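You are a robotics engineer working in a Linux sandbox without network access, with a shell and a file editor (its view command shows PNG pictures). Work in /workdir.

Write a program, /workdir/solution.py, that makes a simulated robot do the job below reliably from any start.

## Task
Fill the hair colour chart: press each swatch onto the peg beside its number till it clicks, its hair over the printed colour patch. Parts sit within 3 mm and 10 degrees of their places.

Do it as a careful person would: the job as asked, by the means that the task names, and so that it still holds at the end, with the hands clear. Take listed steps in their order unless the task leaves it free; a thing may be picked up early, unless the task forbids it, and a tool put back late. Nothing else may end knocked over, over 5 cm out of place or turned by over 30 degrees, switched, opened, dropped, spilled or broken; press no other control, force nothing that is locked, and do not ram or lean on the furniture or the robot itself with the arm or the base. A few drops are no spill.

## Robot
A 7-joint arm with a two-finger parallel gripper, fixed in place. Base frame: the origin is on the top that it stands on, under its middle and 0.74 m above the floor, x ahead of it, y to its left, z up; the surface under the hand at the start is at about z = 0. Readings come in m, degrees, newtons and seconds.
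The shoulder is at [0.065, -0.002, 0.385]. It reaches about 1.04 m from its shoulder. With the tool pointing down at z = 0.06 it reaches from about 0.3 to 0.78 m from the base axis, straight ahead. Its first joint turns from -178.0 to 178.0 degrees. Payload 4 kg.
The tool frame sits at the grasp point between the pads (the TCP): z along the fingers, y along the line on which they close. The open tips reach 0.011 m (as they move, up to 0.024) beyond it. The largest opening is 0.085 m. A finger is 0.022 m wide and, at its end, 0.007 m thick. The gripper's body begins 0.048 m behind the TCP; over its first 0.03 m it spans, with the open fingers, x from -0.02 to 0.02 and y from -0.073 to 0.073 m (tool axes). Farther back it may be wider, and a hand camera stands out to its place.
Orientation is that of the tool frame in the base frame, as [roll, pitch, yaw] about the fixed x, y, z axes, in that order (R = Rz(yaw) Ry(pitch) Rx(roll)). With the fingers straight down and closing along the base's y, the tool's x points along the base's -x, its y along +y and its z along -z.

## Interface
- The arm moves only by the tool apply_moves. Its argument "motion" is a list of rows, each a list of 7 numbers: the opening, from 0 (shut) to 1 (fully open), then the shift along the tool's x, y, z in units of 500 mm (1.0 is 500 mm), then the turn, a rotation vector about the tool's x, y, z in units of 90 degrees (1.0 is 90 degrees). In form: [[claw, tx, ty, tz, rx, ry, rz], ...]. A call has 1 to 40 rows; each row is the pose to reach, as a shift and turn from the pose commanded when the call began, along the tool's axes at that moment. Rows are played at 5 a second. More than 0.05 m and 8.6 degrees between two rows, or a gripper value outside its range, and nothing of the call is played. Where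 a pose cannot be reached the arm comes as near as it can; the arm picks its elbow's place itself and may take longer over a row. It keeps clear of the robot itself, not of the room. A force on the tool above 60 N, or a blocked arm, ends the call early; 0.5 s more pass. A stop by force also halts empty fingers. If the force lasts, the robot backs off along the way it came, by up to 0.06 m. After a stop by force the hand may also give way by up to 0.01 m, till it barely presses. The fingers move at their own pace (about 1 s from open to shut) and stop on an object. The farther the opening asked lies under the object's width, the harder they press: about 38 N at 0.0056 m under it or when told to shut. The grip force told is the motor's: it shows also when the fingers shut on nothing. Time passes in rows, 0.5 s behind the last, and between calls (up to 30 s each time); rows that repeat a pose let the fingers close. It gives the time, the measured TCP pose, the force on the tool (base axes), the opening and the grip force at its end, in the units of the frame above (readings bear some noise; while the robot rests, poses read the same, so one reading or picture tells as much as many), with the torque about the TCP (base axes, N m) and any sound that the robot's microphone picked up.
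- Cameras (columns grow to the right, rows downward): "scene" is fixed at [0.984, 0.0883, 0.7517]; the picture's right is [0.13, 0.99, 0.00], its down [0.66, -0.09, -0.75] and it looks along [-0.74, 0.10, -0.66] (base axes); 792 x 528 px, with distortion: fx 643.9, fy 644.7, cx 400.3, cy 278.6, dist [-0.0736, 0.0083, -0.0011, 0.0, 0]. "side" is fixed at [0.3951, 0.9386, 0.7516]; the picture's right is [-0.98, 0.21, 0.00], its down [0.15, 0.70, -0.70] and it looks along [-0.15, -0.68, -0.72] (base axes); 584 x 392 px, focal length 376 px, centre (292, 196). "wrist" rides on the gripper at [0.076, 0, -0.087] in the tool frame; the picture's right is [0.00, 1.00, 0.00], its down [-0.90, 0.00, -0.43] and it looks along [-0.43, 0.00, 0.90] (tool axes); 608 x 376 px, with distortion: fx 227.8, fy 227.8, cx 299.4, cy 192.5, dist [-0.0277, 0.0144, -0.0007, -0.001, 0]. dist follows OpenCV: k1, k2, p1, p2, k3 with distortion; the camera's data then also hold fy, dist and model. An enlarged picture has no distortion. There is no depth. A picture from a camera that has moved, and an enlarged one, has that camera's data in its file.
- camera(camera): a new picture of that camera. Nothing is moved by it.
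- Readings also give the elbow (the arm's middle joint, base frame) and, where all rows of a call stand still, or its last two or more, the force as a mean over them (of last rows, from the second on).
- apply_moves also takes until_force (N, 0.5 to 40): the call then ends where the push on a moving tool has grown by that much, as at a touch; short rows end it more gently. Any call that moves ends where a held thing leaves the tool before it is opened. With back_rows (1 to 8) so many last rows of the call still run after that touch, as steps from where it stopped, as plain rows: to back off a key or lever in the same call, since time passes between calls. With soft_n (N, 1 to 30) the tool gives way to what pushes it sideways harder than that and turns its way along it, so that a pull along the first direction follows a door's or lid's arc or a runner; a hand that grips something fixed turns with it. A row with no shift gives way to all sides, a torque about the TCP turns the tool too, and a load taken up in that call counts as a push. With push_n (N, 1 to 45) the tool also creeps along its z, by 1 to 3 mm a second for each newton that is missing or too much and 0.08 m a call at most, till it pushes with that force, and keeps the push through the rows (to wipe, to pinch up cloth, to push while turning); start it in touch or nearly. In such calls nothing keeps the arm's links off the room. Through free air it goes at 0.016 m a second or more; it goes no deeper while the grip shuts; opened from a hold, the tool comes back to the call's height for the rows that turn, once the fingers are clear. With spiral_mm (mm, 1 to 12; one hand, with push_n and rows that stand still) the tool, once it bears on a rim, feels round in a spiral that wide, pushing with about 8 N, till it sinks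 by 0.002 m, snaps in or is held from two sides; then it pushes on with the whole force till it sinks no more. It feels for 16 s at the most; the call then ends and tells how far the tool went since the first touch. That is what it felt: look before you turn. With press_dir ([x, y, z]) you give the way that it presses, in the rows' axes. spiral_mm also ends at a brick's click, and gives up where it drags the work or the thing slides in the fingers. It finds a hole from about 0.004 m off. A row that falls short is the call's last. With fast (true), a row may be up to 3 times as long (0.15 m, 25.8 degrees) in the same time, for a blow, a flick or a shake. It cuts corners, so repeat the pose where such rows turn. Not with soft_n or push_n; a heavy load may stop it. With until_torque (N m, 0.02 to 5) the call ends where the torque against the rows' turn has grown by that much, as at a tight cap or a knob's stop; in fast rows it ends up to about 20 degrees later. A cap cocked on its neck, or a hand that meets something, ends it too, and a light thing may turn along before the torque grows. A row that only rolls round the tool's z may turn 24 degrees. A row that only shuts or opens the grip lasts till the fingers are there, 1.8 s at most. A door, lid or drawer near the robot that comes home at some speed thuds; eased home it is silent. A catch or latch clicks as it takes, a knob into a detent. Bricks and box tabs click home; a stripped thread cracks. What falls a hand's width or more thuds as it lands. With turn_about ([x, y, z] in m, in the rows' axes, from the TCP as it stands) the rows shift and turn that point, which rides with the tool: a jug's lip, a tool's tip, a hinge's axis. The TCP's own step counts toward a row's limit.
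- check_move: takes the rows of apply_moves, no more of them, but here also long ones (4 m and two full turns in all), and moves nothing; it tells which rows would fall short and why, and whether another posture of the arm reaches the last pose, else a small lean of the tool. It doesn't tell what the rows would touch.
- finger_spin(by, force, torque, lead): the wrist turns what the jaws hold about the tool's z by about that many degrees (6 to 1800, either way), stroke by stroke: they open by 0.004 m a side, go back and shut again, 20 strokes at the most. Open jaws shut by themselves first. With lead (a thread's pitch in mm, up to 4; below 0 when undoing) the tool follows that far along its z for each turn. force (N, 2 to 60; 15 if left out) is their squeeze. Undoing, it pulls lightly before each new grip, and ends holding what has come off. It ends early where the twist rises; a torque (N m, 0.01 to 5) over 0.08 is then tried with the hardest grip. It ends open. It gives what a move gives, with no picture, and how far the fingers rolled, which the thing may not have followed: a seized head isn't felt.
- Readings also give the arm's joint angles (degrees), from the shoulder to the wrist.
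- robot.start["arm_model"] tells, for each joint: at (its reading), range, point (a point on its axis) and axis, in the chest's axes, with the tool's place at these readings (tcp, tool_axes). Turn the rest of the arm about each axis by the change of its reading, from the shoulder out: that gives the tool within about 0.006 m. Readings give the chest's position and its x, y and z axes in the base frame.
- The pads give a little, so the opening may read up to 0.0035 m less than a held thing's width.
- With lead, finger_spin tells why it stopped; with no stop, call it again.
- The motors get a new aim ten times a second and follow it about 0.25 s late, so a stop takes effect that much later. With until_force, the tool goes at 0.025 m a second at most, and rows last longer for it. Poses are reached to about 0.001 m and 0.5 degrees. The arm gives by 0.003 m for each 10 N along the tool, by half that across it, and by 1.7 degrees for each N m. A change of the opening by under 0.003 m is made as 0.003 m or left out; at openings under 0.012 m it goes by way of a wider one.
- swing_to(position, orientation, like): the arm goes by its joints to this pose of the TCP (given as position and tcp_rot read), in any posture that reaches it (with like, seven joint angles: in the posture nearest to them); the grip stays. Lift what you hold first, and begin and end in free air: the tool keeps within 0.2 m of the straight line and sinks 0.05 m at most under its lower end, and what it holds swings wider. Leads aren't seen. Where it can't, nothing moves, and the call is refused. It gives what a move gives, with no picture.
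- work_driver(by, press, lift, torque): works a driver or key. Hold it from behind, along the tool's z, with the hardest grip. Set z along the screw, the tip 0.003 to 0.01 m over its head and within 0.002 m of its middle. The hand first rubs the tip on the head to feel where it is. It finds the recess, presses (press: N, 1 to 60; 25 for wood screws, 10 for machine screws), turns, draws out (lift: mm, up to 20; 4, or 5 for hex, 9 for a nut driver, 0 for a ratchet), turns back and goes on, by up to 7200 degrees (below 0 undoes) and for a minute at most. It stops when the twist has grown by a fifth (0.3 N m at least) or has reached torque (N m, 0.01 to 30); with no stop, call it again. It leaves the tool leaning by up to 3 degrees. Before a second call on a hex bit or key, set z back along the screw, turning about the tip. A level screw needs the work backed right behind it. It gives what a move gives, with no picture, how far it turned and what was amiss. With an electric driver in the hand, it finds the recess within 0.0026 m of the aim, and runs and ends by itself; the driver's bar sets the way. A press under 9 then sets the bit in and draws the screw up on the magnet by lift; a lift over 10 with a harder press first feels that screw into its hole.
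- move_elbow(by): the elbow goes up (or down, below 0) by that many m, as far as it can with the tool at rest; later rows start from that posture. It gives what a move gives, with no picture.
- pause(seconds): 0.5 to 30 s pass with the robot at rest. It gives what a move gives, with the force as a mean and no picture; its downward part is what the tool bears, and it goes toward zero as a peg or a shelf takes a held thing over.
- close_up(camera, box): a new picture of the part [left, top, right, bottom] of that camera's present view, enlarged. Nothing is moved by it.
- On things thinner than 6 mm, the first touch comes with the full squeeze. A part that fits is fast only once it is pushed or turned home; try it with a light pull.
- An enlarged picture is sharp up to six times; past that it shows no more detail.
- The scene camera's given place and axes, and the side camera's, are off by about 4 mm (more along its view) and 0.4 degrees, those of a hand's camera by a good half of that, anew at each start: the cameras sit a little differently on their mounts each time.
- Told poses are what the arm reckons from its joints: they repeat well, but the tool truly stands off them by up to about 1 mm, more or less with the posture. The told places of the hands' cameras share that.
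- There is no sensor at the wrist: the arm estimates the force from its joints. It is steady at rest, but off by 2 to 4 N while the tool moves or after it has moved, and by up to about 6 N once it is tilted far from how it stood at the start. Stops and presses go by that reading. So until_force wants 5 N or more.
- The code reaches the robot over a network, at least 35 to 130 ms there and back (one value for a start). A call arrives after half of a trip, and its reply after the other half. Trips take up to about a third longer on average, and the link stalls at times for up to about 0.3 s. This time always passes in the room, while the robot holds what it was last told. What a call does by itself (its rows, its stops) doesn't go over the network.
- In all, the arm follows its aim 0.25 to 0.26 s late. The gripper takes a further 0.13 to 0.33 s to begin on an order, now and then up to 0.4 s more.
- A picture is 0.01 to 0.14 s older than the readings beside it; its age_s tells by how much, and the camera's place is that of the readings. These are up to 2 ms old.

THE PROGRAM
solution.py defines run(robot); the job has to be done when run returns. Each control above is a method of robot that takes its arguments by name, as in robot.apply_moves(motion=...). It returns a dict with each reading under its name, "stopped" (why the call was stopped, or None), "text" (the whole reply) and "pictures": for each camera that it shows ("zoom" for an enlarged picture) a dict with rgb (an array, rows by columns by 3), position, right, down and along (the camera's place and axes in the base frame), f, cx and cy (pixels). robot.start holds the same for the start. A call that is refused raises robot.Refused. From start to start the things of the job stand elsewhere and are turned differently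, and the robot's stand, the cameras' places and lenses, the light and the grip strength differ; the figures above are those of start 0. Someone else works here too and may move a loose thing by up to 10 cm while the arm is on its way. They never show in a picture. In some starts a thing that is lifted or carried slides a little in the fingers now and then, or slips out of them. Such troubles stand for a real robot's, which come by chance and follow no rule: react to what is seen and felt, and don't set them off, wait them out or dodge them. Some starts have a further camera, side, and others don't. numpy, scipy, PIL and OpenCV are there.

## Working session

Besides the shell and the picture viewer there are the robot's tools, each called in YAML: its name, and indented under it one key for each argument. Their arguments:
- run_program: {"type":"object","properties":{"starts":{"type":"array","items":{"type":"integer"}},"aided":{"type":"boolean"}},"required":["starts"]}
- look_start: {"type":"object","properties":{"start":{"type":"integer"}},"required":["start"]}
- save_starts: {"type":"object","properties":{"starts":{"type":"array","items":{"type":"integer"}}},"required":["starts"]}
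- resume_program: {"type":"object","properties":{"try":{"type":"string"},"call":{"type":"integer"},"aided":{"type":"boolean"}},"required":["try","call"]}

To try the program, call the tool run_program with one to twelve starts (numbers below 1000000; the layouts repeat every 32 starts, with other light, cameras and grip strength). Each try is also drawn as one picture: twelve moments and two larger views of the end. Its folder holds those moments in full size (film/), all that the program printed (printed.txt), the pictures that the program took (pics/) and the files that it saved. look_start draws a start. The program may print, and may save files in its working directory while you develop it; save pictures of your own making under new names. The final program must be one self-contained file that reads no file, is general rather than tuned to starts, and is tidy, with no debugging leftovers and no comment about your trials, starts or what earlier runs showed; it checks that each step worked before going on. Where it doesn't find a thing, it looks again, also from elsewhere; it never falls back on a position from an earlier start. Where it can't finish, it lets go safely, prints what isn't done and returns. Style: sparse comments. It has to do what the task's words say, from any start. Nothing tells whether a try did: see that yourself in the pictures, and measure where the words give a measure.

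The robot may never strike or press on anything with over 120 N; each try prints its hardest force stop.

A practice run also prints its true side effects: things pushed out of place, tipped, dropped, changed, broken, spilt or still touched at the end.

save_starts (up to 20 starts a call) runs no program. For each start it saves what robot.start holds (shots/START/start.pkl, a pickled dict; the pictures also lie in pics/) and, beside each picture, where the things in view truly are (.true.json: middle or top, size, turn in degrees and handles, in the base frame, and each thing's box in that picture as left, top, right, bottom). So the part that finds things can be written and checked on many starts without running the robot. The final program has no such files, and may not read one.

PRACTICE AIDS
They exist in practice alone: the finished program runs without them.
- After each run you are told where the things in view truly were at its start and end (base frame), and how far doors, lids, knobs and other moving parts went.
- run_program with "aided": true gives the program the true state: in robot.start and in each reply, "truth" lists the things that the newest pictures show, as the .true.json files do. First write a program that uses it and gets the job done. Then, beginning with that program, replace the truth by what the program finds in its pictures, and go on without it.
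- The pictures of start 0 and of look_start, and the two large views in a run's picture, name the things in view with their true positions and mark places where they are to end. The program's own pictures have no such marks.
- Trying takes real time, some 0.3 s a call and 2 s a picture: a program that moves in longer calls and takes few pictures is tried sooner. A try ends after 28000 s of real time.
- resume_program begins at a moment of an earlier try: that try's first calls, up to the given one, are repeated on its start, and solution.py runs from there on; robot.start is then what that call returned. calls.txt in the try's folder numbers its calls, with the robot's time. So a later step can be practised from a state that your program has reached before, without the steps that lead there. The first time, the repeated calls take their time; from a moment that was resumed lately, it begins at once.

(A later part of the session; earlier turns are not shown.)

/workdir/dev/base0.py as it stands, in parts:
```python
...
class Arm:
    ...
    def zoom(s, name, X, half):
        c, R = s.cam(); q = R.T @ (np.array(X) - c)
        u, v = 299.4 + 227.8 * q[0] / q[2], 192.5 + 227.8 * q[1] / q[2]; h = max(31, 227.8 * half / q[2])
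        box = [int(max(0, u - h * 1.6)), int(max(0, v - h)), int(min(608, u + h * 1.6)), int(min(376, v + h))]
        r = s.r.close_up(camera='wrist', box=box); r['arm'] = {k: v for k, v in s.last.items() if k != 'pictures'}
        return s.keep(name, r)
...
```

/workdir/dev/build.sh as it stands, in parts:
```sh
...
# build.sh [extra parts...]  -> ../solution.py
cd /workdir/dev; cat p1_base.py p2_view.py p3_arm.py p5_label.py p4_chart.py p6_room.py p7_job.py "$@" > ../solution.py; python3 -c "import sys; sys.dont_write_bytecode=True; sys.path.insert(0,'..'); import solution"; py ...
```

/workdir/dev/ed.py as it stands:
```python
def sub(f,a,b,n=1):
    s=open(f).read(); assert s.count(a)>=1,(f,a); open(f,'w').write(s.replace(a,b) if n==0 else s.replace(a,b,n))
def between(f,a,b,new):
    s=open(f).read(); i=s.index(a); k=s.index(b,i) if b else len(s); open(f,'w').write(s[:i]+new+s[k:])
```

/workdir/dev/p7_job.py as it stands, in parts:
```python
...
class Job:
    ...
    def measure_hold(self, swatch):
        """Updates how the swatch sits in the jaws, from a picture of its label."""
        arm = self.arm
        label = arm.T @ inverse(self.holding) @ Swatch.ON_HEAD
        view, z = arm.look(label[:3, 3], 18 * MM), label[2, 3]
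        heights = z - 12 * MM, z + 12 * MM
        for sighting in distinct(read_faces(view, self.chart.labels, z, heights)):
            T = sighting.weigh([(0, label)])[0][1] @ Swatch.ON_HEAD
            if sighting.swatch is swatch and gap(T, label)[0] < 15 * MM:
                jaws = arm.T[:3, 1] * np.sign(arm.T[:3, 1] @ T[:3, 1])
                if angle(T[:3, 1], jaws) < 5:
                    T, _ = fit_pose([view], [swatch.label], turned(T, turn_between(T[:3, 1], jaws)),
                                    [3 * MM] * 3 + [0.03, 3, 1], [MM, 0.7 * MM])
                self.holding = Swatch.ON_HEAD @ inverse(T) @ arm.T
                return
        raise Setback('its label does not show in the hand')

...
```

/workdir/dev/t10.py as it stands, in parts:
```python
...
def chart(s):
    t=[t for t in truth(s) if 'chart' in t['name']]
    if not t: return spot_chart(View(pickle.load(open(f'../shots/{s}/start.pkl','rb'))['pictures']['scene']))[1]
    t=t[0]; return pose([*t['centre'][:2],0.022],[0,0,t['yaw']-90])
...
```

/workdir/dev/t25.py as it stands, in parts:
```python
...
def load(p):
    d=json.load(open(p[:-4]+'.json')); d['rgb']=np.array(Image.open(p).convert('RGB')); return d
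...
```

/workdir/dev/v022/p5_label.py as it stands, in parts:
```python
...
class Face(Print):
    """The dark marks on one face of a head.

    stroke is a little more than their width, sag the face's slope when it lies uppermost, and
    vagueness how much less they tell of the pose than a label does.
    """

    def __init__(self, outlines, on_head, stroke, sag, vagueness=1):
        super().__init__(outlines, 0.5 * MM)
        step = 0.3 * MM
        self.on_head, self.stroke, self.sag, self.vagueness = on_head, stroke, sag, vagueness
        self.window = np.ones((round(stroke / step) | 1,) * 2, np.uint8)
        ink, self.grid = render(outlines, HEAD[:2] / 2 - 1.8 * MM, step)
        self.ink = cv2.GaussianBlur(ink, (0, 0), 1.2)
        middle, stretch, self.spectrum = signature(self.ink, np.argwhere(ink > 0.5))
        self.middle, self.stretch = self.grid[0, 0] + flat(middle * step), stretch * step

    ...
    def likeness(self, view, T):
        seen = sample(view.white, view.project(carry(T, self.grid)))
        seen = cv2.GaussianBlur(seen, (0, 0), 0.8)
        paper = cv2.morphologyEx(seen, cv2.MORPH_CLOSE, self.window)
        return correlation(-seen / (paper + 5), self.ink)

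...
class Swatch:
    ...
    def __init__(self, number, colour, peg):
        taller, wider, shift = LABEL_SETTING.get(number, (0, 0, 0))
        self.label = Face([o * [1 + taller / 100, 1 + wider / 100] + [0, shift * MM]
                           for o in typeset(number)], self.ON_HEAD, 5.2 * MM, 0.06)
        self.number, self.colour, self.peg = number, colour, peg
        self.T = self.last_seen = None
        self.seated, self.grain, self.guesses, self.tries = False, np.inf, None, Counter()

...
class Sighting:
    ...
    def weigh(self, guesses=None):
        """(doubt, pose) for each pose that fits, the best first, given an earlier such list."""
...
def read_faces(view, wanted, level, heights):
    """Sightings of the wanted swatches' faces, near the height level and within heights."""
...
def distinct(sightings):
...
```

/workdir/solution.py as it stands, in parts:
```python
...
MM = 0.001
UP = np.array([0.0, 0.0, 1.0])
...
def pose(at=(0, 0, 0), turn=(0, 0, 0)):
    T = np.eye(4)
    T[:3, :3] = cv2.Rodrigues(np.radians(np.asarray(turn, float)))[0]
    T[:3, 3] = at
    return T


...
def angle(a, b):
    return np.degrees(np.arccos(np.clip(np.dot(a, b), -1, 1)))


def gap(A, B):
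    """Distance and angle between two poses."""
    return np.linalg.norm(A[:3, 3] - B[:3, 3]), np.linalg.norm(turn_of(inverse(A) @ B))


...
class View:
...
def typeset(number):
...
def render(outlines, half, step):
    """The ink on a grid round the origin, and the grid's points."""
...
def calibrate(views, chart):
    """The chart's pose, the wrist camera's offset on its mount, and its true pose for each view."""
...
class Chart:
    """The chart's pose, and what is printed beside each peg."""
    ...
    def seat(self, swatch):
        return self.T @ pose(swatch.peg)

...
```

run_program:
  starts: [144,176,146,147,148,151,132,140,142,145,150,159]

```text
start 144: the program ran to its end; ended at 561 s after 432 calls; force stops 0; side effects: none; picture: runs/022_start144/film.png
truly, at the start (base frame, m): black hair swatch middle [0.41, -0.168, 0.012], turned 124.0 degrees; chestnut hair swatch middle [0.336, -0.046, 0.016], turned 90.0 degrees; ash hair swatch middle [0.336, 0.464, 0.016], turned 85.0 degrees; golden hair swatch middle [0.401, -0.025, 0.014], turned 131.0 degrees; blonde hair swatch middle [0.336, 0.579, 0.016], turned 93.0 degrees; cherry hair swatch middle [0.336, 0.411, 0.016], turned 94.0 degrees; copper hair swatch middle [0.249, 0.46, 0.016], turned -17.0 degrees; honey hair swatch middle [0.18, -0.062, 0.008], turned 165.0 degrees; slate hair swatch middle [0.26, -0.1, 0.016], turned 138.0 degrees; silver hair swatch middle [0.217, 0.527, 0.016], turned 169.0 degrees; rose hair swatch middle [0.209, -0.168, 0.016], turned -171.0 degrees; violet hair swatch middle [0.246, 0.009, 0.016], turned 88.0 degrees; navy hair swatch middle [0.394, 0.519, 0.016], turned -172.0 degrees; lagoon hair swatch middle [0.329, -0.158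, 0.016], turned 37.0 degrees; moss hair swatch middle [0.246, 0.579, 0.016], turned 95.0 degrees; hair colour chart middle [0.295, 0.21, 0.019], turned 90.0 degrees
truly, at the end (base frame, m): black hair swatch middle [0.242, 0.077, 0.03], turned 90.0 degrees; chestnut hair swatch middle [0.242, 0.137, 0.03], turned 90.0 degrees; ash hair swatch middle [0.242, 0.197, 0.03], turned 90.0 degrees; golden hair swatch middle [0.242, 0.258, 0.03], turned 91.0 degrees; blonde hair swatch middle [0.242, 0.317, 0.03], turned 90.0 degrees; cherry hair swatch middle [0.3, 0.077, 0.03], turned 90.0 degrees; copper hair swatch middle [0.3, 0.137, 0.03], turned 90.0 degrees; honey hair swatch middle [0.3, 0.197, 0.03], turned 90.0 degrees; slate hair swatch middle [0.3, 0.257, 0.03], turned 90.0 degrees; silver hair swatch middle [0.3, 0.317, 0.03], turned 90.0 degrees; rose hair swatch middle [0.358, 0.077, 0.03], turned 90.0 degrees; violet hair swatch middle [0.358, 0.137, 0.03], turned 90.0 degrees; navy hair swatch middle [0.358, 0.197, 0.03], turned 91.0 degrees; lagoon hair swatch middle [0.358, 0.257, 0.03], turned 90.0 degrees; moss hair swatch middle [0.358, 0.317, 0.03], turned 90.0 degrees; hair colour chart middle [0.295, 0.21, 0.019], turned 90.0 degrees
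Swatch 1: its label does not show in the hand
Swatch 39: stopped in row 12: the held thing left the tool; the commanded pose is now the measured one
All swatches are on their pegs.

start 176: the program ran to its end; ended at 524 s after 427 calls; force stops 0; side effects: none; picture: runs/022_start176/film.png
truly, at the start (base frame, m): black hair swatch middle [0.41, -0.168, 0.012], turned 124.0 degrees; chestnut hair swatch middle [0.336, -0.046, 0.016], turned 90.0 degrees; ash hair swatch middle [0.336, 0.464, 0.016], turned 85.0 degrees; golden hair swatch middle [0.401, -0.025, 0.014], turned 131.0 degrees; blonde hair swatch middle [0.336, 0.579, 0.016], turned 93.0 degrees; cherry hair swatch middle [0.336, 0.411, 0.016], turned 94.0 degrees; copper hair swatch middle [0.249, 0.46, 0.016], turned -17.0 degrees; honey hair swatch middle [0.18, -0.062, 0.008], turned 165.0 degrees; slate hair swatch middle [0.26, -0.1, 0.016], turned 138.0 degrees; silver hair swatch middle [0.217, 0.527, 0.016], turned 169.0 degrees; rose hair swatch middle [0.209, -0.168, 0.016], turned -171.0 degrees; violet hair swatch middle [0.246, 0.009, 0.016], turned 88.0 degrees; navy hair swatch middle [0.394, 0.519, 0.016], turned -172.0 degrees; lagoon hair swatch middle [0.329, -0.158, 0.016], turned 37.0 degrees; moss hair swatch middle [0.246, 0.579, 0.016], turned 95.0 degrees; hair colour chart middle [0.295, 0.21, 0.019], turned 90.0 degrees
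truly, at the end (base frame, m): black hair swatch middle [0.242, 0.077, 0.03], turned 90.0 degrees; chestnut hair swatch middle [0.242, 0.137, 0.03], turned 90.0 degrees; ash hair swatch middle [0.242, 0.197, 0.03], turned 91.0 degrees; golden hair swatch middle [0.242, 0.257, 0.03], turned 90.0 degrees; blonde hair swatch middle [0.242, 0.317, 0.03], turned 90.0 degrees; cherry hair swatch middle [0.3, 0.078, 0.03], turned 91.0 degrees; copper hair swatch middle [0.3, 0.137, 0.03], turned 90.0 degrees; honey hair swatch middle [0.3, 0.197, 0.03], turned 90.0 degrees; slate hair swatch middle [0.3, 0.257, 0.03], turned 90.0 degrees; silver hair swatch middle [0.3, 0.317, 0.03], turned 90.0 degrees; rose hair swatch middle [0.358, 0.077, 0.03], turned 90.0 degrees; violet hair swatch middle [0.358, 0.137, 0.03], turned 90.0 degrees; navy hair swatch middle [0.358, 0.197, 0.03], turned 90.0 degrees; lagoon hair swatch middle [0.358, 0.257, 0.03], turned 90.0 degrees; moss hair swatch middle [0.358, 0.317, 0.03], turned 90.0 degrees; hair colour chart middle [0.295, 0.21, 0.019], turned 90.0 degrees
Swatch 1: its label does not show in the hand
All swatches are on their pegs.

start 146: the program ran to its end; ended at 518 s after 417 calls; force stops 0; side effects: none; picture: runs/022_start146/film.png
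truly, at the start (base frame, m): black hair swatch middle [0.386, -0.157, 0.016], turned 93.0 degrees; chestnut hair swatch middle [0.386, -0.046, 0.016], turned 90.0 degrees; ash hair swatch middle [0.348, 0.461, 0.016], turned 96.0 degrees; golden hair swatch middle [0.449, -0.005, 0.014], turned -144.0 degrees; blonde hair swatch middle [0.452, 0.585, 0.013], turned 156.0 degrees; cherry hair swatch middle [0.423, 0.409, 0.016], turned 99.0 degrees; copper hair swatch middle [0.236, 0.441, 0.012], turned -13.0 degrees; honey hair swatch middle [0.296, -0.045, 0.016], turned 95.0 degrees; slate hair swatch middle [0.266, -0.099, 0.016], turned -17.0 degrees; silver hair swatch middle [0.31, 0.521, 0.016], turned 85.0 degrees; rose hair swatch middle [0.287, -0.18, 0.016], turned 175.0 degrees; violet hair swatch middle [0.296, 0.009, 0.016], turned 88.0 degrees; navy hair swatch middle [0.386, 0.523, 0.016], turned 95.0 degrees; lagoon hair swatch middle [0.386, -0.101, 0.016], turned 95.0 degrees; moss hair swatch middle [0.269, 0.578, 0.016], turned -50.0 degrees; hair colour chart middle [0.345, 0.21, 0.019], turned 90.0 degrees
truly, at the end (base frame, m): black hair swatch middle [0.292, 0.077, 0.03], turned 90.0 degrees; chestnut hair swatch middle [0.292, 0.137, 0.03], turned 90.0 degrees; ash hair swatch middle [0.292, 0.197, 0.03], turned 90.0 degrees; golden hair swatch middle [0.292, 0.257, 0.03], turned 90.0 degrees; blonde hair swatch middle [0.292, 0.317, 0.03], turned 90.0 degrees; cherry hair swatch middle [0.35, 0.077, 0.03], turned 90.0 degrees; copper hair swatch middle [0.35, 0.137, 0.03], turned 90.0 degrees; honey hair swatch middle [0.35, 0.197, 0.03], turned 90.0 degrees; slate hair swatch middle [0.35, 0.257, 0.03], turned 90.0 degrees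; silver hair swatch middle [0.35, 0.317, 0.03], turned 90.0 degrees; rose hair swatch middle [0.408, 0.077, 0.03], turned 90.0 degrees; violet hair swatch middle [0.408, 0.137, 0.03], turned 90.0 degrees; navy hair swatch middle [0.408, 0.198, 0.03], turned 91.0 degrees; lagoon hair swatch middle [0.408, 0.257, 0.03], turned 90.0 degrees; moss hair swatch middle [0.408, 0.317, 0.03], turned 90.0 degrees; hair colour chart middle [0.346, 0.21, 0.019], turned 90.0 degrees
Swatch 48: it is no longer where it was
All swatches are on their pegs.

start 147: the program ran to its end; ended at 633 s after 494 calls; force stops 0; side effects: none; picture: runs/022_start147/film.png
truly, at the start (base frame, m): black hair swatch middle [0.386, -0.107, 0.016], turned 93.0 degrees; chestnut hair swatch middle [0.456, 0.006, 0.013], turned 68.0 degrees; ash hair swatch middle [0.419, 0.505, 0.016], turned 141.0 degrees; golden hair swatch middle [0.386, 0.061, 0.016], turned 95.0 degrees; blonde hair swatch middle [0.386, 0.629, 0.016], turned 93.0 degrees; cherry hair swatch middle [0.341, 0.449, 0.016], turned -88.0 degrees; copper hair swatch middle [0.296, 0.517, 0.016], turned 93.0 degrees; honey hair swatch middle [0.231, -0.034, 0.011], turned -75.0 degrees; slate hair swatch middle [0.316, -0.07, 0.016], turned 44.0 degrees; silver hair swatch middle [0.225, 0.587, 0.011], turned -35.0 degrees; rose hair swatch middle [0.266, -0.138, 0.016], turned -156.0 degrees; violet hair swatch middle [0.316, 0.04, 0.016], turned 4.0 degrees; navy hair swatch middle [0.386, 0.573, 0.016], turned 95.0 degrees; lagoon hair swatch middle [0.416, -0.062, 0.016], turned -77.0 degrees; moss hair swatch middle [0.296, 0.629, 0.016], turned 95.0 degrees; hair colour chart middle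 [0.345, 0.26, 0.019], turned 90.0 degrees
truly, at the end (base frame, m): black hair swatch middle [0.292, 0.128, 0.03], turned 90.0 degrees; chestnut hair swatch middle [0.292, 0.188, 0.03], turned 90.0 degrees; ash hair swatch middle [0.292, 0.248, 0.03], turned 90.0 degrees; golden hair swatch middle [0.292, 0.308, 0.03], turned 90.0 degrees; blonde hair swatch middle [0.292, 0.367, 0.03], turned 90.0 degrees; cherry hair swatch middle [0.35, 0.127, 0.03], turned 89.0 degrees; copper hair swatch middle [0.35, 0.188, 0.03], turned 90.0 degrees; honey hair swatch middle [0.35, 0.247, 0.03], turned 90.0 degrees; slate hair swatch middle [0.35, 0.308, 0.03], turned 91.0 degrees; silver hair swatch middle [0.35, 0.367, 0.03], turned 90.0 degrees; rose hair swatch middle [0.408, 0.127, 0.03], turned 90.0 degrees; violet hair swatch middle [0.408, 0.187, 0.03], turned 90.0 degrees; navy hair swatch middle [0.408, 0.248, 0.03], turned 90.0 degrees; lagoon hair swatch middle [0.408, 0.308, 0.03], turned 90.0 degrees; moss hair swatch middle [0.408, 0.367, 0.03], turned 90.0 degrees; hair colour chart middle [0.346, 0.26, 0.019], turned 90.0 degrees
Swatch 4: the jaws missed it
All swatches are on their pegs.

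start 148: the program ran to its end; ended at 597 s after 485 calls; force stops 0; side effects: none; picture: runs/022_start148/film.png
truly, at the start (base frame, m): black hair swatch middle [0.197, -0.207, 0.016], turned 48.0 degrees; chestnut hair swatch middle [0.316, -0.175, 0.014], turned -119.0 degrees; ash hair swatch middle [0.685, 0.182, 0.012], turned 167.0 degrees; golden hair swatch middle [0.316, -0.088, 0.016], turned 50.0 degrees; blonde hair swatch middle [0.718, 0.313, 0.016], turned 48.0 degrees; cherry hair swatch middle [0.599, 0.195, 0.016], turned 49.0 degrees; copper hair swatch middle [0.575, 0.298, 0.016], turned 48.0 degrees; honey hair swatch middle [0.211, -0.07, 0.016], turned 179.0 degrees; slate hair swatch middle [0.172, -0.105, 0.016], turned 44.0 degrees; silver hair swatch middle [0.578, 0.376, 0.015], turned -70.0 degrees; rose hair swatch middle [0.142, -0.145, 0.016], turned 5.0 degrees; violet hair swatch middle [0.251, -0.026, 0.016], turned 43.0 degrees; navy hair swatch middle [0.678, 0.274, 0.016], turned 50.0 degrees; lagoon hair swatch middle [0.237, -0.167, 0.016], turned 50.0 degrees; moss hair swatch middle [0.654, 0.377, 0.016], turned 50.0 degrees
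truly, at the end (base frame, m): black hair swatch middle [0.296, 0.025, 0.03], turned 43.0 degrees; chestnut hair swatch middle [0.339, 0.068, 0.03], turned 45.0 degrees; ash hair swatch middle [0.381, 0.11, 0.03], turned 45.0 degrees; golden hair swatch middle [0.424, 0.153, 0.03], turned 45.0 degrees; blonde hair swatch middle [0.466, 0.195, 0.03], turned 45.0 degrees; cherry hair swatch middle [0.338, -0.016, 0.03], turned 45.0 degrees; copper hair swatch middle [0.38, 0.027, 0.03], turned 44.0 degrees; honey hair swatch middle [0.422, 0.069, 0.03], turned 45.0 degrees; slate hair swatch middle [0.465, 0.112, 0.03], turned 45.0 degrees; silver hair swatch middle [0.507, 0.154, 0.03], turned 45.0 degrees; rose hair swatch middle [0.379, -0.057, 0.03], turned 45.0 degrees; violet hair swatch middle [0.421, -0.014, 0.03], turned 45.0 degrees; navy hair swatch middle [0.464, 0.028, 0.03], turned 46.0 degrees; lagoon hair swatch middle [0.506, 0.07, 0.03], turned 45.0 degrees; moss hair swatch middle [0.548, 0.113, 0.03], turned 45.0 degrees; hair colour chart middle [0.428, 0.081, 0.019], turned 45.0 degrees
Swatch 1: stopped in row 5: the held thing left the tool; the commanded pose is now the measured one
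Swatch 45: the jaws missed it
Swatch 48: stopped in row 9: the held thing left the tool; the commanded pose is now the measured one
All swatches are on their pegs.

start 151: the program ran to its end; ended at 611 s after 494 calls; force stops 0; side effects: none; picture: runs/022_start151/film.png
truly, at the start (base frame, m): black hair swatch middle [0.345, -0.175, 0.016], turned 160.0 degrees; chestnut hair swatch middle [0.401, -0.048, 0.014], turned -157.0 degrees; ash hair swatch middle [0.401, 0.481, 0.013], turned -3.0 degrees; golden hair swatch middle [0.336, 0.011, 0.016], turned 95.0 degrees; blonde hair swatch middle [0.402, 0.56, 0.013], turned -9.0 degrees; cherry hair swatch middle [0.291, 0.438, 0.016], turned -148.0 degrees; copper hair swatch middle [0.225, 0.459, 0.016], turned -94.0 degrees; honey hair swatch middle [0.264, -0.049, 0.016], turned -92.0 degrees; slate hair swatch middle [0.23, -0.105, 0.016], turned 80.0 degrees; silver hair swatch middle [0.246, 0.52, 0.016], turned 82.0 degrees; rose hair swatch middle [0.271, -0.194, 0.013], turned -165.0 degrees; violet hair swatch middle [0.245, 0.01, 0.016], turned -63.0 degrees; navy hair swatch middle [0.336, 0.523, 0.016], turned 95.0 degrees; lagoon hair swatch middle [0.309, -0.104, 0.016], turned 4.0 degrees; moss hair swatch middle [0.246, 0.579, 0.016], turned 95.0 degrees; hair colour chart middle [0.295, 0.21, 0.019], turned 90.0 degrees
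truly, at the end (base frame, m): black hair swatch middle [0.242, 0.077, 0.03], turned 90.0 degrees; chestnut hair swatch middle [0.242, 0.137, 0.03], turned 90.0 degrees; ash hair swatch middle [0.242, 0.197, 0.03], turned 91.0 degrees; golden hair swatch middle [0.242, 0.257, 0.03], turned 90.0 degrees; blonde hair swatch middle [0.242, 0.317, 0.03], turned 90.0 degrees; cherry hair swatch middle [0.3, 0.077, 0.03], turned 90.0 degrees; copper hair swatch middle [0.3, 0.137, 0.03], turned 90.0 degrees; honey hair swatch middle [0.3, 0.197, 0.03], turned 90.0 degrees; slate hair swatch middle [0.3, 0.257, 0.03], turned 90.0 degrees; silver hair swatch middle [0.3, 0.317, 0.03], turned 90.0 degrees; rose hair swatch middle [0.358, 0.077, 0.03], turned 91.0 degrees; violet hair swatch middle [0.358, 0.137, 0.03], turned 90.0 degrees; navy hair swatch middle [0.358, 0.197, 0.03], turned 91.0 degrees; lagoon hair swatch middle [0.358, 0.257, 0.03], turned 90.0 degrees; moss hair swatch middle [0.358, 0.317, 0.03], turned 90.0 degrees; hair colour chart middle [0.295, 0.21, 0.019], turned 90.0 degrees
Swatch 75: stopped in row 9: the held thing left the tool; the commanded pose is now the measured one
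All swatches are on their pegs.

start 132: the program ran to its end; ended at 545 s after 440 calls; force stops 0; side effects: none; picture: runs/022_start132/film.png
truly, at the start (base frame, m): black hair swatch middle [0.324, -0.182, 0.015], turned -39.0 degrees; chestnut hair swatch middle [0.358, -0.02, 0.012], turned 147.0 degrees; ash hair swatch middle [0.244, 0.471, 0.016], turned 82.0 degrees; golden hair swatch middle [0.301, 0.006, 0.016], turned -9.0 degrees; blonde hair swatch middle [0.318, 0.562, 0.016], turned -91.0 degrees; cherry hair swatch middle [0.3, 0.405, 0.016], turned 113.0 degrees; copper hair swatch middle [0.174, 0.458, 0.016], turned 167.0 degrees; honey hair swatch middle [0.196, -0.045, 0.016], turned 95.0 degrees; slate hair swatch middle [0.21, -0.097, 0.016], turned 179.0 degrees; silver hair swatch middle [0.196, 0.52, 0.016], turned 82.0 degrees; rose hair swatch middle [0.14, -0.157, 0.014], turned 27.0 degrees; violet hair swatch middle [0.196, 0.009, 0.016], turned 88.0 degrees; navy hair swatch middle [0.286, 0.523, 0.016], turned 95.0 degrees; lagoon hair swatch middle [0.316, -0.088, 0.016], turned -76.0 degrees; moss hair swatch middle [0.196, 0.589, 0.016], turned -71.0 degrees; hair colour chart middle [0.245, 0.21, 0.019], turned 90.0 degrees
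truly, at the end (base frame, m): black hair swatch middle [0.191, 0.077, 0.03], turned 90.0 degrees; chestnut hair swatch middle [0.192, 0.137, 0.03], turned 90.0 degrees; ash hair swatch middle [0.192, 0.197, 0.03], turned 90.0 degrees; golden hair swatch middle [0.192, 0.257, 0.03], turned 90.0 degrees; blonde hair swatch middle [0.192, 0.317, 0.03], turned 90.0 degrees; cherry hair swatch middle [0.249, 0.077, 0.03], turned 90.0 degrees; copper hair swatch middle [0.25, 0.137, 0.03], turned 90.0 degrees; honey hair swatch middle [0.25, 0.197, 0.03], turned 90.0 degrees; slate hair swatch middle [0.25, 0.257, 0.03], turned 90.0 degrees; silver hair swatch middle [0.25, 0.317, 0.03], turned 90.0 degrees; rose hair swatch middle [0.307, 0.077, 0.03], turned 90.0 degrees; violet hair swatch middle [0.308, 0.137, 0.03], turned 90.0 degrees; navy hair swatch middle [0.308, 0.197, 0.03], turned 90.0 degrees; lagoon hair swatch middle [0.308, 0.257, 0.03], turned 89.0 degrees; moss hair swatch middle [0.308, 0.317, 0.03], turned 90.0 degrees; hair colour chart middle [0.245, 0.21, 0.019], turned 90.0 degrees
Swatch 4: its label does not show in the hand
All swatches are on their pegs.

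start 140: the program ran to its end; ended at 578 s after 454 calls; force stops 0; side effects: none; picture: runs/022_start140/film.png
truly, at the start (base frame, m): black hair swatch middle [0.418, -0.08, 0.016], turned -119.0 degrees; chestnut hair swatch middle [0.386, 0.054, 0.016], turned 90.0 degrees; ash hair swatch middle [0.419, 0.582, 0.016], turned -95.0 degrees; golden hair swatch middle [0.418, 0.108, 0.016], turned 15.0 degrees; blonde hair swatch middle [0.453, 0.684, 0.014], turned 107.0 degrees; cherry hair swatch middle [0.324, 0.521, 0.016], turned -81.0 degrees; copper hair swatch middle [0.234, 0.592, 0.012], turned 165.0 degrees; honey hair swatch middle [0.296, 0.055, 0.016], turned 95.0 degrees; slate hair swatch middle [0.233, 0.01, 0.013], turned -106.0 degrees; silver hair swatch middle [0.296, 0.62, 0.016], turned 82.0 degrees; rose hair swatch middle [0.282, -0.08, 0.016], turned 129.0 degrees; violet hair swatch middle [0.296, 0.109, 0.016], turned 88.0 degrees; navy hair swatch middle [0.383, 0.629, 0.016], turned -92.0 degrees; lagoon hair swatch middle [0.385, 0.005, 0.016], turned -108.0 degrees; moss hair swatch middle [0.296, 0.68, 0.016], turned 95.0 degrees; hair colour chart middle [0.345, 0.31, 0.019], turned 90.0 degrees
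truly, at the end (base frame, m): black hair swatch middle [0.292, 0.178, 0.03], turned 90.0 degrees; chestnut hair swatch middle [0.292, 0.238, 0.03], turned 90.0 degrees; ash hair swatch middle [0.292, 0.298, 0.03], turned 90.0 degrees; golden hair swatch middle [0.292, 0.358, 0.03], turned 90.0 degrees; blonde hair swatch middle [0.292, 0.418, 0.03], turned 91.0 degrees; cherry hair swatch middle [0.35, 0.178, 0.03], turned 90.0 degrees; copper hair swatch middle [0.35, 0.237, 0.03], turned 89.0 degrees; honey hair swatch middle [0.35, 0.298, 0.03], turned 90.0 degrees; slate hair swatch middle [0.35, 0.358, 0.03], turned 90.0 degrees; silver hair swatch middle [0.35, 0.418, 0.03], turned 90.0 degrees; rose hair swatch middle [0.408, 0.178, 0.03], turned 90.0 degrees; violet hair swatch middle [0.408, 0.238, 0.03], turned 90.0 degrees; navy hair swatch middle [0.408, 0.298, 0.03], turned 91.0 degrees; lagoon hair swatch middle [0.408, 0.358, 0.03], turned 90.0 degrees; moss hair swatch middle [0.408, 0.418, 0.03], turned 90.0 degrees; hair colour chart middle [0.346, 0.311, 0.019], turned 90.0 degrees
Swatch 1: the jaws missed it
All swatches are on their pegs.

start 142: the program ran to its end; ended at 497 s after 417 calls; force stops 0; side effects: none; picture: runs/022_start142/film.png
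truly, at the start (base frame, m): black hair swatch middle [0.459, -0.085, 0.011], turned 153.0 degrees; chestnut hair swatch middle [0.392, 0.053, 0.016], turned -20.0 degrees; ash hair swatch middle [0.386, 0.564, 0.016], turned 85.0 degrees; golden hair swatch middle [0.386, 0.111, 0.016], turned 95.0 degrees; blonde hair swatch middle [0.393, 0.698, 0.016], turned 121.0 degrees; cherry hair swatch middle [0.386, 0.511, 0.016], turned 94.0 degrees; copper hair swatch middle [0.253, 0.548, 0.016], turned -11.0 degrees; honey hair swatch middle [0.249, 0.051, 0.016], turned 23.0 degrees; slate hair swatch middle [0.296, -0.002, 0.016], turned 89.0 degrees; silver hair swatch middle [0.296, 0.62, 0.016], turned 82.0 degrees; rose hair swatch middle [0.276, -0.052, 0.016], turned 71.0 degrees; violet hair swatch middle [0.296, 0.109, 0.016], turned 88.0 degrees; navy hair swatch middle [0.374, 0.628, 0.016], turned -86.0 degrees; lagoon hair swatch middle [0.388, -0.009, 0.016], turned -107.0 degrees; moss hair swatch middle [0.232, 0.679, 0.013], turned -64.0 degrees; hair colour chart middle [0.345, 0.31, 0.019], turned 90.0 degrees
truly, at the end (base frame, m): black hair swatch middle [0.292, 0.177, 0.03], turned 90.0 degrees; chestnut hair swatch middle [0.292, 0.238, 0.03], turned 90.0 degrees; ash hair swatch middle [0.292, 0.298, 0.03], turned 90.0 degrees; golden hair swatch middle [0.292, 0.358, 0.03], turned 90.0 degrees; blonde hair swatch middle [0.292, 0.417, 0.03], turned 90.0 degrees; cherry hair swatch middle [0.35, 0.177, 0.03], turned 90.0 degrees; copper hair swatch middle [0.35, 0.238, 0.03], turned 90.0 degrees; honey hair swatch middle [0.35, 0.298, 0.03], turned 90.0 degrees; slate hair swatch middle [0.35, 0.357, 0.03], turned 90.0 degrees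; silver hair swatch middle [0.35, 0.417, 0.03], turned 90.0 degrees; rose hair swatch middle [0.408, 0.178, 0.03], turned 90.0 degrees; violet hair swatch middle [0.408, 0.237, 0.03], turned 90.0 degrees; navy hair swatch middle [0.408, 0.298, 0.03], turned 90.0 degrees; lagoon hair swatch middle [0.408, 0.358, 0.03], turned 90.0 degrees; moss hair swatch middle [0.408, 0.418, 0.03], turned 90.0 degrees; hair colour chart middle [0.346, 0.311, 0.019], turned 90.0 degrees
Swatch 4: stopped in row 19: the held thing left the tool; the commanded pose is now the measured one
All swatches are on their pegs.

start 145: the program ran to its end; ended at 500 s after 429 calls; force stops 0; side effects: none; picture: runs/022_start145/film.png
truly, at the start (base frame, m): black hair swatch middle [0.387, -0.185, 0.016], turned 110.0 degrees; chestnut hair swatch middle [0.391, -0.031, 0.016], turned 14.0 degrees; ash hair swatch middle [0.375, 0.444, 0.016], turned 68.0 degrees; golden hair swatch middle [0.487, 0.074, 0.008], turned 26.0 degrees; blonde hair swatch middle [0.336, 0.579, 0.016], turned 93.0 degrees; cherry hair swatch middle [0.313, 0.409, 0.016], turned 5.0 degrees; copper hair swatch middle [0.189, 0.444, 0.013], turned 59.0 degrees; honey hair swatch middle [0.246, -0.045, 0.016], turned 95.0 degrees; slate hair swatch middle [0.246, -0.102, 0.016], turned 89.0 degrees; silver hair swatch middle [0.246, 0.52, 0.016], turned 82.0 degrees; rose hair swatch middle [0.246, -0.156, 0.016], turned 98.0 degrees; violet hair swatch middle [0.246, 0.009, 0.016], turned 88.0 degrees; navy hair swatch middle [0.336, 0.523, 0.016], turned 95.0 degrees; lagoon hair swatch middle [0.336, -0.101, 0.016], turned 95.0 degrees; moss hair swatch middle [0.246, 0.579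, 0.016], turned 95.0 degrees; hair colour chart middle [0.295, 0.21, 0.019], turned 90.0 degrees
truly, at the end (base frame, m): black hair swatch middle [0.242, 0.077, 0.03], turned 91.0 degrees; chestnut hair swatch middle [0.242, 0.137, 0.03], turned 90.0 degrees; ash hair swatch middle [0.242, 0.197, 0.03], turned 90.0 degrees; golden hair swatch middle [0.242, 0.257, 0.03], turned 90.0 degrees; blonde hair swatch middle [0.242, 0.317, 0.03], turned 90.0 degrees; cherry hair swatch middle [0.3, 0.077, 0.03], turned 90.0 degrees; copper hair swatch middle [0.3, 0.137, 0.03], turned 90.0 degrees; honey hair swatch middle [0.3, 0.197, 0.03], turned 90.0 degrees; slate hair swatch middle [0.3, 0.257, 0.03], turned 90.0 degrees; silver hair swatch middle [0.3, 0.317, 0.03], turned 90.0 degrees; rose hair swatch middle [0.358, 0.077, 0.03], turned 90.0 degrees; violet hair swatch middle [0.358, 0.137, 0.03], turned 90.0 degrees; navy hair swatch middle [0.358, 0.197, 0.03], turned 90.0 degrees; lagoon hair swatch middle [0.358, 0.257, 0.03], turned 90.0 degrees; moss hair swatch middle [0.358, 0.317, 0.03], turned 90.0 degrees; hair colour chart middle [0.295, 0.21, 0.019], turned 90.0 degrees
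All swatches are on their pegs.

start 150: the program ran to its end; ended at 452 s after 396 calls; force stops 0; side effects: none; picture: runs/022_start150/film.png
truly, at the start (base frame, m): black hair swatch middle [0.412, -0.083, 0.016], turned 61.0 degrees; chestnut hair swatch middle [0.386, 0.054, 0.016], turned 90.0 degrees; ash hair swatch middle [0.386, 0.565, 0.016], turned 85.0 degrees; golden hair swatch middle [0.386, 0.111, 0.016], turned 95.0 degrees; blonde hair swatch middle [0.452, 0.69, 0.014], turned 85.0 degrees; cherry hair swatch middle [0.511, 0.519, 0.008], turned 157.0 degrees; copper hair swatch middle [0.305, 0.539, 0.016], turned -8.0 degrees; honey hair swatch middle [0.296, 0.055, 0.016], turned 95.0 degrees; slate hair swatch middle [0.259, 0.002, 0.016], turned 167.0 degrees; silver hair swatch middle [0.313, 0.624, 0.016], turned -69.0 degrees; rose hair swatch middle [0.318, -0.05, 0.016], turned 130.0 degrees; violet hair swatch middle [0.296, 0.109, 0.016], turned 88.0 degrees; navy hair swatch middle [0.386, 0.623, 0.016], turned 95.0 degrees; lagoon hair swatch middle [0.404, 0.004, 0.016], turned -60.0 degrees; moss hair swatch middle [0.241, 0.685, 0.013], turned 111.0 degrees; hair colour chart middle [0.345, 0.31, 0.019], turned 90.0 degrees
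truly, at the end (base frame, m): black hair swatch middle [0.292, 0.178, 0.03], turned 90.0 degrees; chestnut hair swatch middle [0.292, 0.238, 0.03], turned 90.0 degrees; ash hair swatch middle [0.292, 0.298, 0.03], turned 90.0 degrees; golden hair swatch middle [0.292, 0.358, 0.03], turned 90.0 degrees; blonde hair swatch middle [0.292, 0.418, 0.03], turned 90.0 degrees; cherry hair swatch middle [0.35, 0.178, 0.03], turned 90.0 degrees; copper hair swatch middle [0.35, 0.238, 0.03], turned 90.0 degrees; honey hair swatch middle [0.35, 0.298, 0.03], turned 90.0 degrees; slate hair swatch middle [0.35, 0.358, 0.03], turned 90.0 degrees; silver hair swatch middle [0.35, 0.418, 0.03], turned 90.0 degrees; rose hair swatch middle [0.408, 0.178, 0.03], turned 90.0 degrees; violet hair swatch middle [0.408, 0.238, 0.03], turned 90.0 degrees; navy hair swatch middle [0.408, 0.298, 0.03], turned 90.0 degrees; lagoon hair swatch middle [0.408, 0.358, 0.03], turned 90.0 degrees; moss hair swatch middle [0.408, 0.418, 0.03], turned 90.0 degrees; hair colour chart middle [0.346, 0.311, 0.019], turned 90.0 degrees
All swatches are on their pegs.

start 159: the program ran to its end; ended at 567 s after 441 calls; force stops 0; side effects: none; picture: runs/022_start159/film.png
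truly, at the start (base frame, m): black hair swatch middle [0.389, -0.142, 0.015], turned 149.0 degrees; chestnut hair swatch middle [0.382, 0.017, 0.016], turned -96.0 degrees; ash hair swatch middle [0.386, 0.515, 0.016], turned 85.0 degrees; golden hair swatch middle [0.463, 0.033, 0.012], turned -61.0 degrees; blonde hair swatch middle [0.446, 0.654, 0.015], turned 154.0 degrees; cherry hair swatch middle [0.414, 0.449, 0.016], turned -80.0 degrees; copper hair swatch middle [0.279, 0.49, 0.016], turned -29.0 degrees; honey hair swatch middle [0.296, 0.005, 0.016], turned 95.0 degrees; slate hair swatch middle [0.284, -0.039, 0.016], turned -86.0 degrees; silver hair swatch middle [0.296, 0.57, 0.016], turned 82.0 degrees; rose hair swatch middle [0.224, -0.159, 0.008], turned -98.0 degrees; violet hair swatch middle [0.296, 0.059, 0.016], turned 88.0 degrees; navy hair swatch middle [0.409, 0.567, 0.016], turned 119.0 degrees; lagoon hair swatch middle [0.386, -0.051, 0.016], turned 95.0 degrees; moss hair swatch middle [0.274, 0.621, 0.016], turned 93.0 degrees; staff t-shirt middle [0.494, -0.288, 0.05], its own corners (two of the hem, then the upper outer ends) [[0.451, -0.388, 0.006], [0.469, -0.355, 0.005], [0.534, -0.385, 0.035], [0.519, -0.385, 0.008]], the middle of its top edge [0.516, -0.23, 0.082], 12% lying open
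truly, at the end (base frame, m): black hair swatch middle [0.292, 0.128, 0.03], turned 90.0 degrees; chestnut hair swatch middle [0.292, 0.188, 0.03], turned 90.0 degrees; ash hair swatch middle [0.292, 0.248, 0.03], turned 90.0 degrees; golden hair swatch middle [0.292, 0.308, 0.03], turned 90.0 degrees; blonde hair swatch middle [0.292, 0.368, 0.03], turned 90.0 degrees; cherry hair swatch middle [0.35, 0.128, 0.03], turned 91.0 degrees; copper hair swatch middle [0.35, 0.188, 0.03], turned 90.0 degrees; honey hair swatch middle [0.35, 0.248, 0.03], turned 90.0 degrees; slate hair swatch middle [0.35, 0.308, 0.03], turned 90.0 degrees; silver hair swatch middle [0.35, 0.368, 0.03], turned 90.0 degrees; rose hair swatch middle [0.408, 0.128, 0.03], turned 90.0 degrees; violet hair swatch middle [0.408, 0.188, 0.03], turned 90.0 degrees; navy hair swatch middle [0.408, 0.248, 0.03], turned 90.0 degrees; lagoon hair swatch middle [0.408, 0.308, 0.03], turned 90.0 degrees; moss hair swatch middle [0.408, 0.368, 0.03], turned 90.0 degrees; hair colour chart middle [0.345, 0.261, 0.019], turned 90.0 degrees
All swatches are on their pegs.
```

```bash
cd /workdir/dev; python3 lz.py 022_start144 55 115; echo; python3 lz.py 022_start176 55 100; echo; python3 lz.py 022_start132 70 125
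```

```text
58 618 [ 431 -155  192] [ 403 -176] | 59 1368 [ 431 -155  192] [ 400 -178] | 69 342 [210 102 192] [226 116] | 70 1275 [210 102 192] [231  67] | 85 581 [471 300 141] [469 204] | 86 1361 [471 300 141] [472 201] | 95 331 [326  78 140] [230 118] | 96 1219 [326  78 140] [173  79] | 103 1234 [326  78 140] [222  79] | 112 589 [442 -46 144] [331 -44] | 113 1356 [442 -45 144] [330 -44] | 
57 607 [ 429 -135  191] [ 398 -175] | 58 1355 [ 429 -135  191] [ 398 -176] | 68 341 [214 101 192] [226 118] | 69 1276 [214 101 192] [228  68] | 84 581 [469 300 141] [470 202] | 85 1355 [469 300 141] [470 204] | 94 328 [328  77 137] [229 117] | 95 1218 [328  77 137] [164  77] | 
77 599 [600  20 125] [489  20] | 78 1361 [600  20 126] [486  20] | 87 326 [282  77 126] [180 116] | 88 1252 [282  77 126] [107  77] | 95 1192 [280  77 126] [170  78] | 105 597 [432  73 127] [358 -23] | 106 1355 [432  73 127] [357 -23] | 114 331 [274 150 138] [180 159] | 115 1252 [274 150 138] [124 130] | 
```

View /workdir/runs/022_start148/film.png

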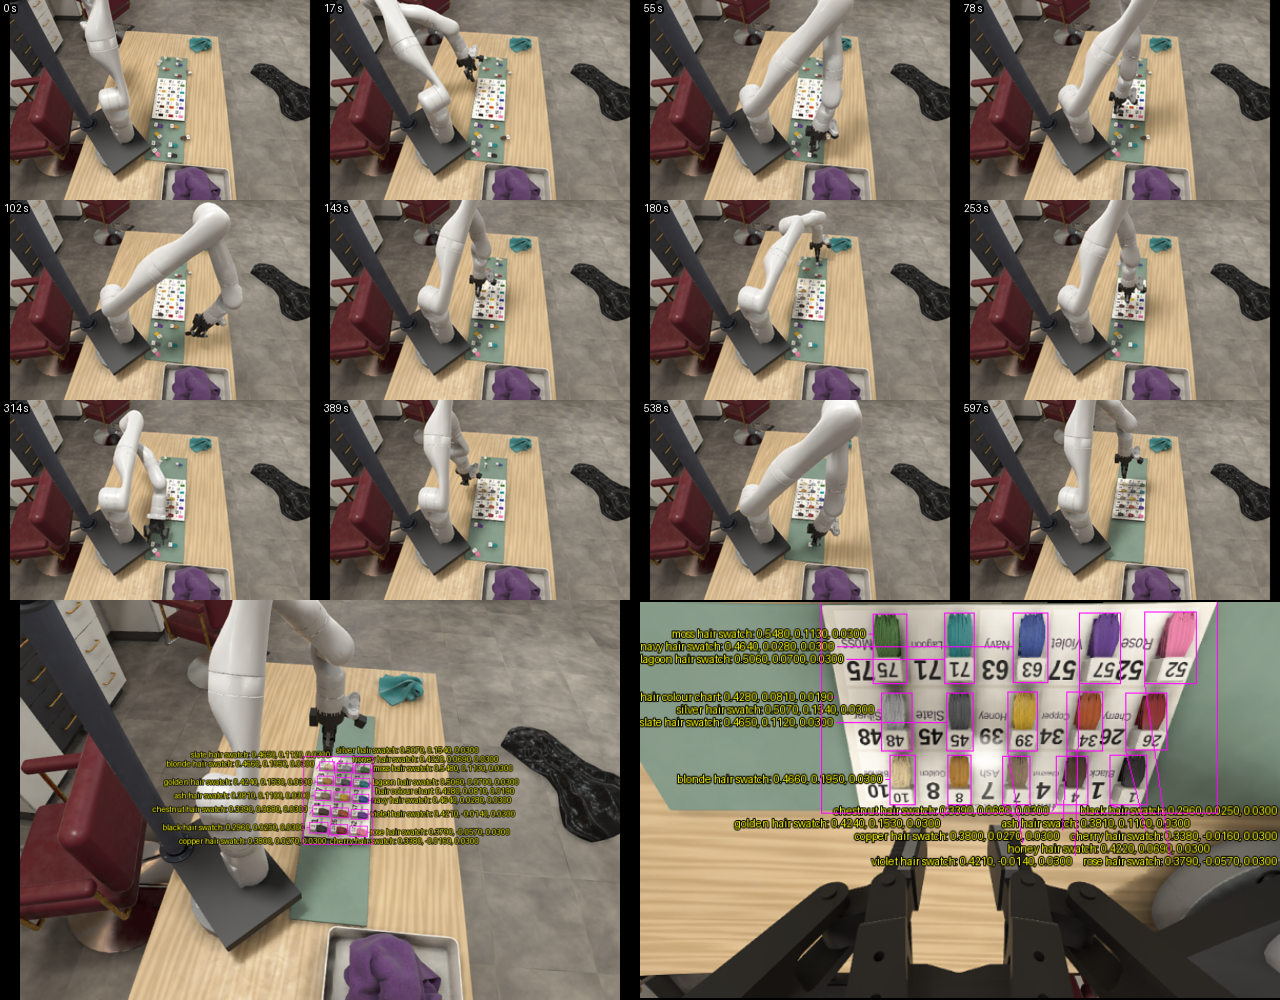

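```bash
cd /workdir/dev; python3 - <<'EOF'
import cv2,numpy as np
ims=[cv2.resize(cv2.imread(f'../runs/022_start{s}/pics/{n:03d}_zoom.png'),(400,248)) for s,n in ((144,59),(176,58),(132,106),(144,70),(176,69),(132,115))]
cv2.imwrite('../v/m.png',np.vstack([np.hstack(ims[:3]),np.hstack(ims[3:])]))
EOF
```

```text
(no output)
```

View /workdir/v/m.png

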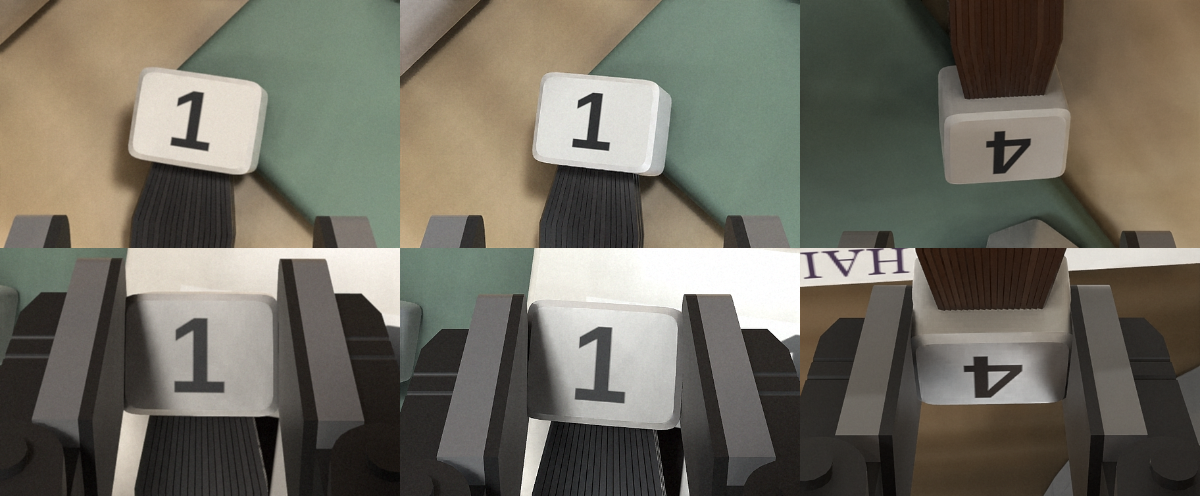

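```bash
cd /workdir/dev; python3 - <<'EOF'
from ed import *
f='p5_label.py'
sub(f,"""    vagueness how much less they tell of the pose than a label does.
""","""    vagueness how much less they tell of the pose than a label does. On a shaded face, darkness
    along the rim is taken for shadow.
""")
sub(f,"stroke, sag, vagueness=1):","stroke, sag, vagueness=1, shaded=False):")
sub(f,"""        ink, self.grid = render(""","""        self.rim = len(self.window) * shaded
        ink, self.grid = render(""")
sub(f,"""        paper = cv2.morphologyEx(seen, cv2.MORPH_CLOSE, self.window)
""","""        paper = cv2.morphologyEx(np.pad(seen, self.rim, 'edge'), cv2.MORPH_CLOSE, self.window)
        paper = paper[tuple(slice(self.rim, self.rim + n) for n in seen.shape)]
""")
between(f,"        self.label = Face(","        self.number, self.colour",'''        outlines = [o * [1 + taller / 100, 1 + wider / 100] + [0, shift * MM]
                    for o in typeset(number)]
        self.label, self.held_label = (Face(outlines, self.ON_HEAD, 5.2 * MM, 0.06, shaded=shaded)
                                       for shaded in (False, True))
''')
sub('p7_job.py',"""        heights = z - 12 * MM, z + 12 * MM
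        for sighting in distinct(read_faces(view, self.chart.labels, z, heights)):
""","""        labels = {s: s.held_label for s in self.chart.swatches}
        for sighting in distinct(read_faces(view, labels, z, (z - 12 * MM, z + 12 * MM))):
""")
EOF
./build.sh; python3 lint.py; awk 'length>100' ../solution.py; cat > t30.py <<'EOF'
from t25 import *
num=lambda p:int(p.split('/')[-1].split('_')[0])
def one(run):
    fs=sorted(glob.glob(f'../runs/{run}/pics/*zoom.png'),key=num)
    close=[View(load(p)) for p in fs[:4]]
    T,m,eyes=calibrate(close,max(map(spot_chart,close),key=first)[1])
    for v,e in zip(close,eyes): v.T=e
    c=Chart(T,close); out=[]; F=[json.load(open(p[:-4]+'.json'))['f'] for p in fs]
    for p,f0,f1 in zip(fs[1:],F,F[1:]):
        if not (f0<400 and f1>1100): continue
        v=View(load(p),m); res=[]; z=0.066
        for L in c.labels,{s:s.held_label for s in c.swatches}:
            R=distinct(read_faces(v,L,z,(z-.012,z+.012)))
            s=R[0] if R else None
            res.append(s and (s.swatch.number,float(s.merit),s.weigh([(0,c.seat(s.swatch))])[0][1],len(R),gap(c.seat(s.swatch),pose(s.at))[0]))
        out.append((run,num(p),*res))
    return out
if __name__=='__main__':
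    runs=sorted(p.split('/')[-1] for p in glob.glob('../runs/022_*'))+['018_start99','018_start105','020_start123','020_start114','020_start112','020_start115']
    R=sum(Pool(2).map(one,runs,1),[]); D=[]
    for run,n,a,b in R:
        if a and b and a[0]==b[0] and b[3]==1:
            g=gap(a[2],b[2]); D.append((a[1],b[1],g[0]*1000,g[1]))
            if g[1]>1.5: print('differs',run,n,a[0],round(g[0]*1000,1),round(g[1],1),'tilts',round(angle(a[2][:3,2],UP),1),round(angle(b[2][:3,2],UP),1))
        else: print(run,n,a and (a[0],round(a[1],2),a[3]),b and (b[0],round(b[1],2),b[3]))
    print(len(D)); print(np.percentile(D,[0,2,10,50,98,100],0))
EOF
time OMP_NUM_THREADS=1 python3 t30.py
```

```text
1573 ../solution.py
unused globals {'run'}
unused local trace_mat {'seen'}
022_start132 115 None ('4', 0.94, 1)
differs 022_start140 134 1 2.6 1.7 tilts 1.8 0.1
differs 022_start142 84 1 7.1 4.4 tilts 0.0 4.4
022_start144 70 None ('1', 0.95, 1)
differs 022_start145 122 1 8.5 3.5 tilts 0.0 3.5
022_start146 251 ('39', 0.94, 1) ('39', 0.95, 2)
differs 022_start148 88 1 1.9 3.4 tilts 0.1 3.2
differs 022_start150 66 1 2.1 4.3 tilts 0.1 4.3
differs 022_start159 82 1 3.9 2.6 tilts 2.7 0.0
differs 022_start159 104 1 6.2 3.8 tilts 0.0 3.9
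022_start176 69 None ('1', 0.96, 1)
018_start99 396 None None
differs 018_start99 589 1 6.8 4.0 tilts 0.0 4.0
018_start105 300 ('45', 0.92, 1) ('45', 0.94, 2)
018_start105 348 None ('52', 0.95, 1)
differs 020_start123 98 1 5.3 2.7 tilts 0.0 2.6
differs 020_start123 122 1 5.8 3.1 tilts 0.0 3.0
differs 020_start123 138 1 5.0 2.7 tilts 0.0 2.6
differs 020_start123 184 7 3.4 2.6 tilts 2.5 0.0
020_start123 331 ('45', 0.91, 1) ('45', 0.94, 2)
020_start114 325 None None
020_start114 363 None None
differs 020_start114 722 8 3.4 2.8 tilts 2.9 0.1
differs 020_start112 76 1 2.1 4.7 tilts 4.7 0.0
differs 020_start115 220 1 1.0 3.2 tilts 0.0 3.2
300
[[0.85 0.91 0.   0.  ]
 [0.86 0.92 0.   0.  ]
 [0.91 0.93 0.   0.  ]
 [0.93 0.95 0.   0.  ]
 [0.95 0.96 5.   3.37]
 [0.96 0.97 8.54 4.71]]
real	0m43.431s
user	1m23.671s
sys	0m0.881s
```

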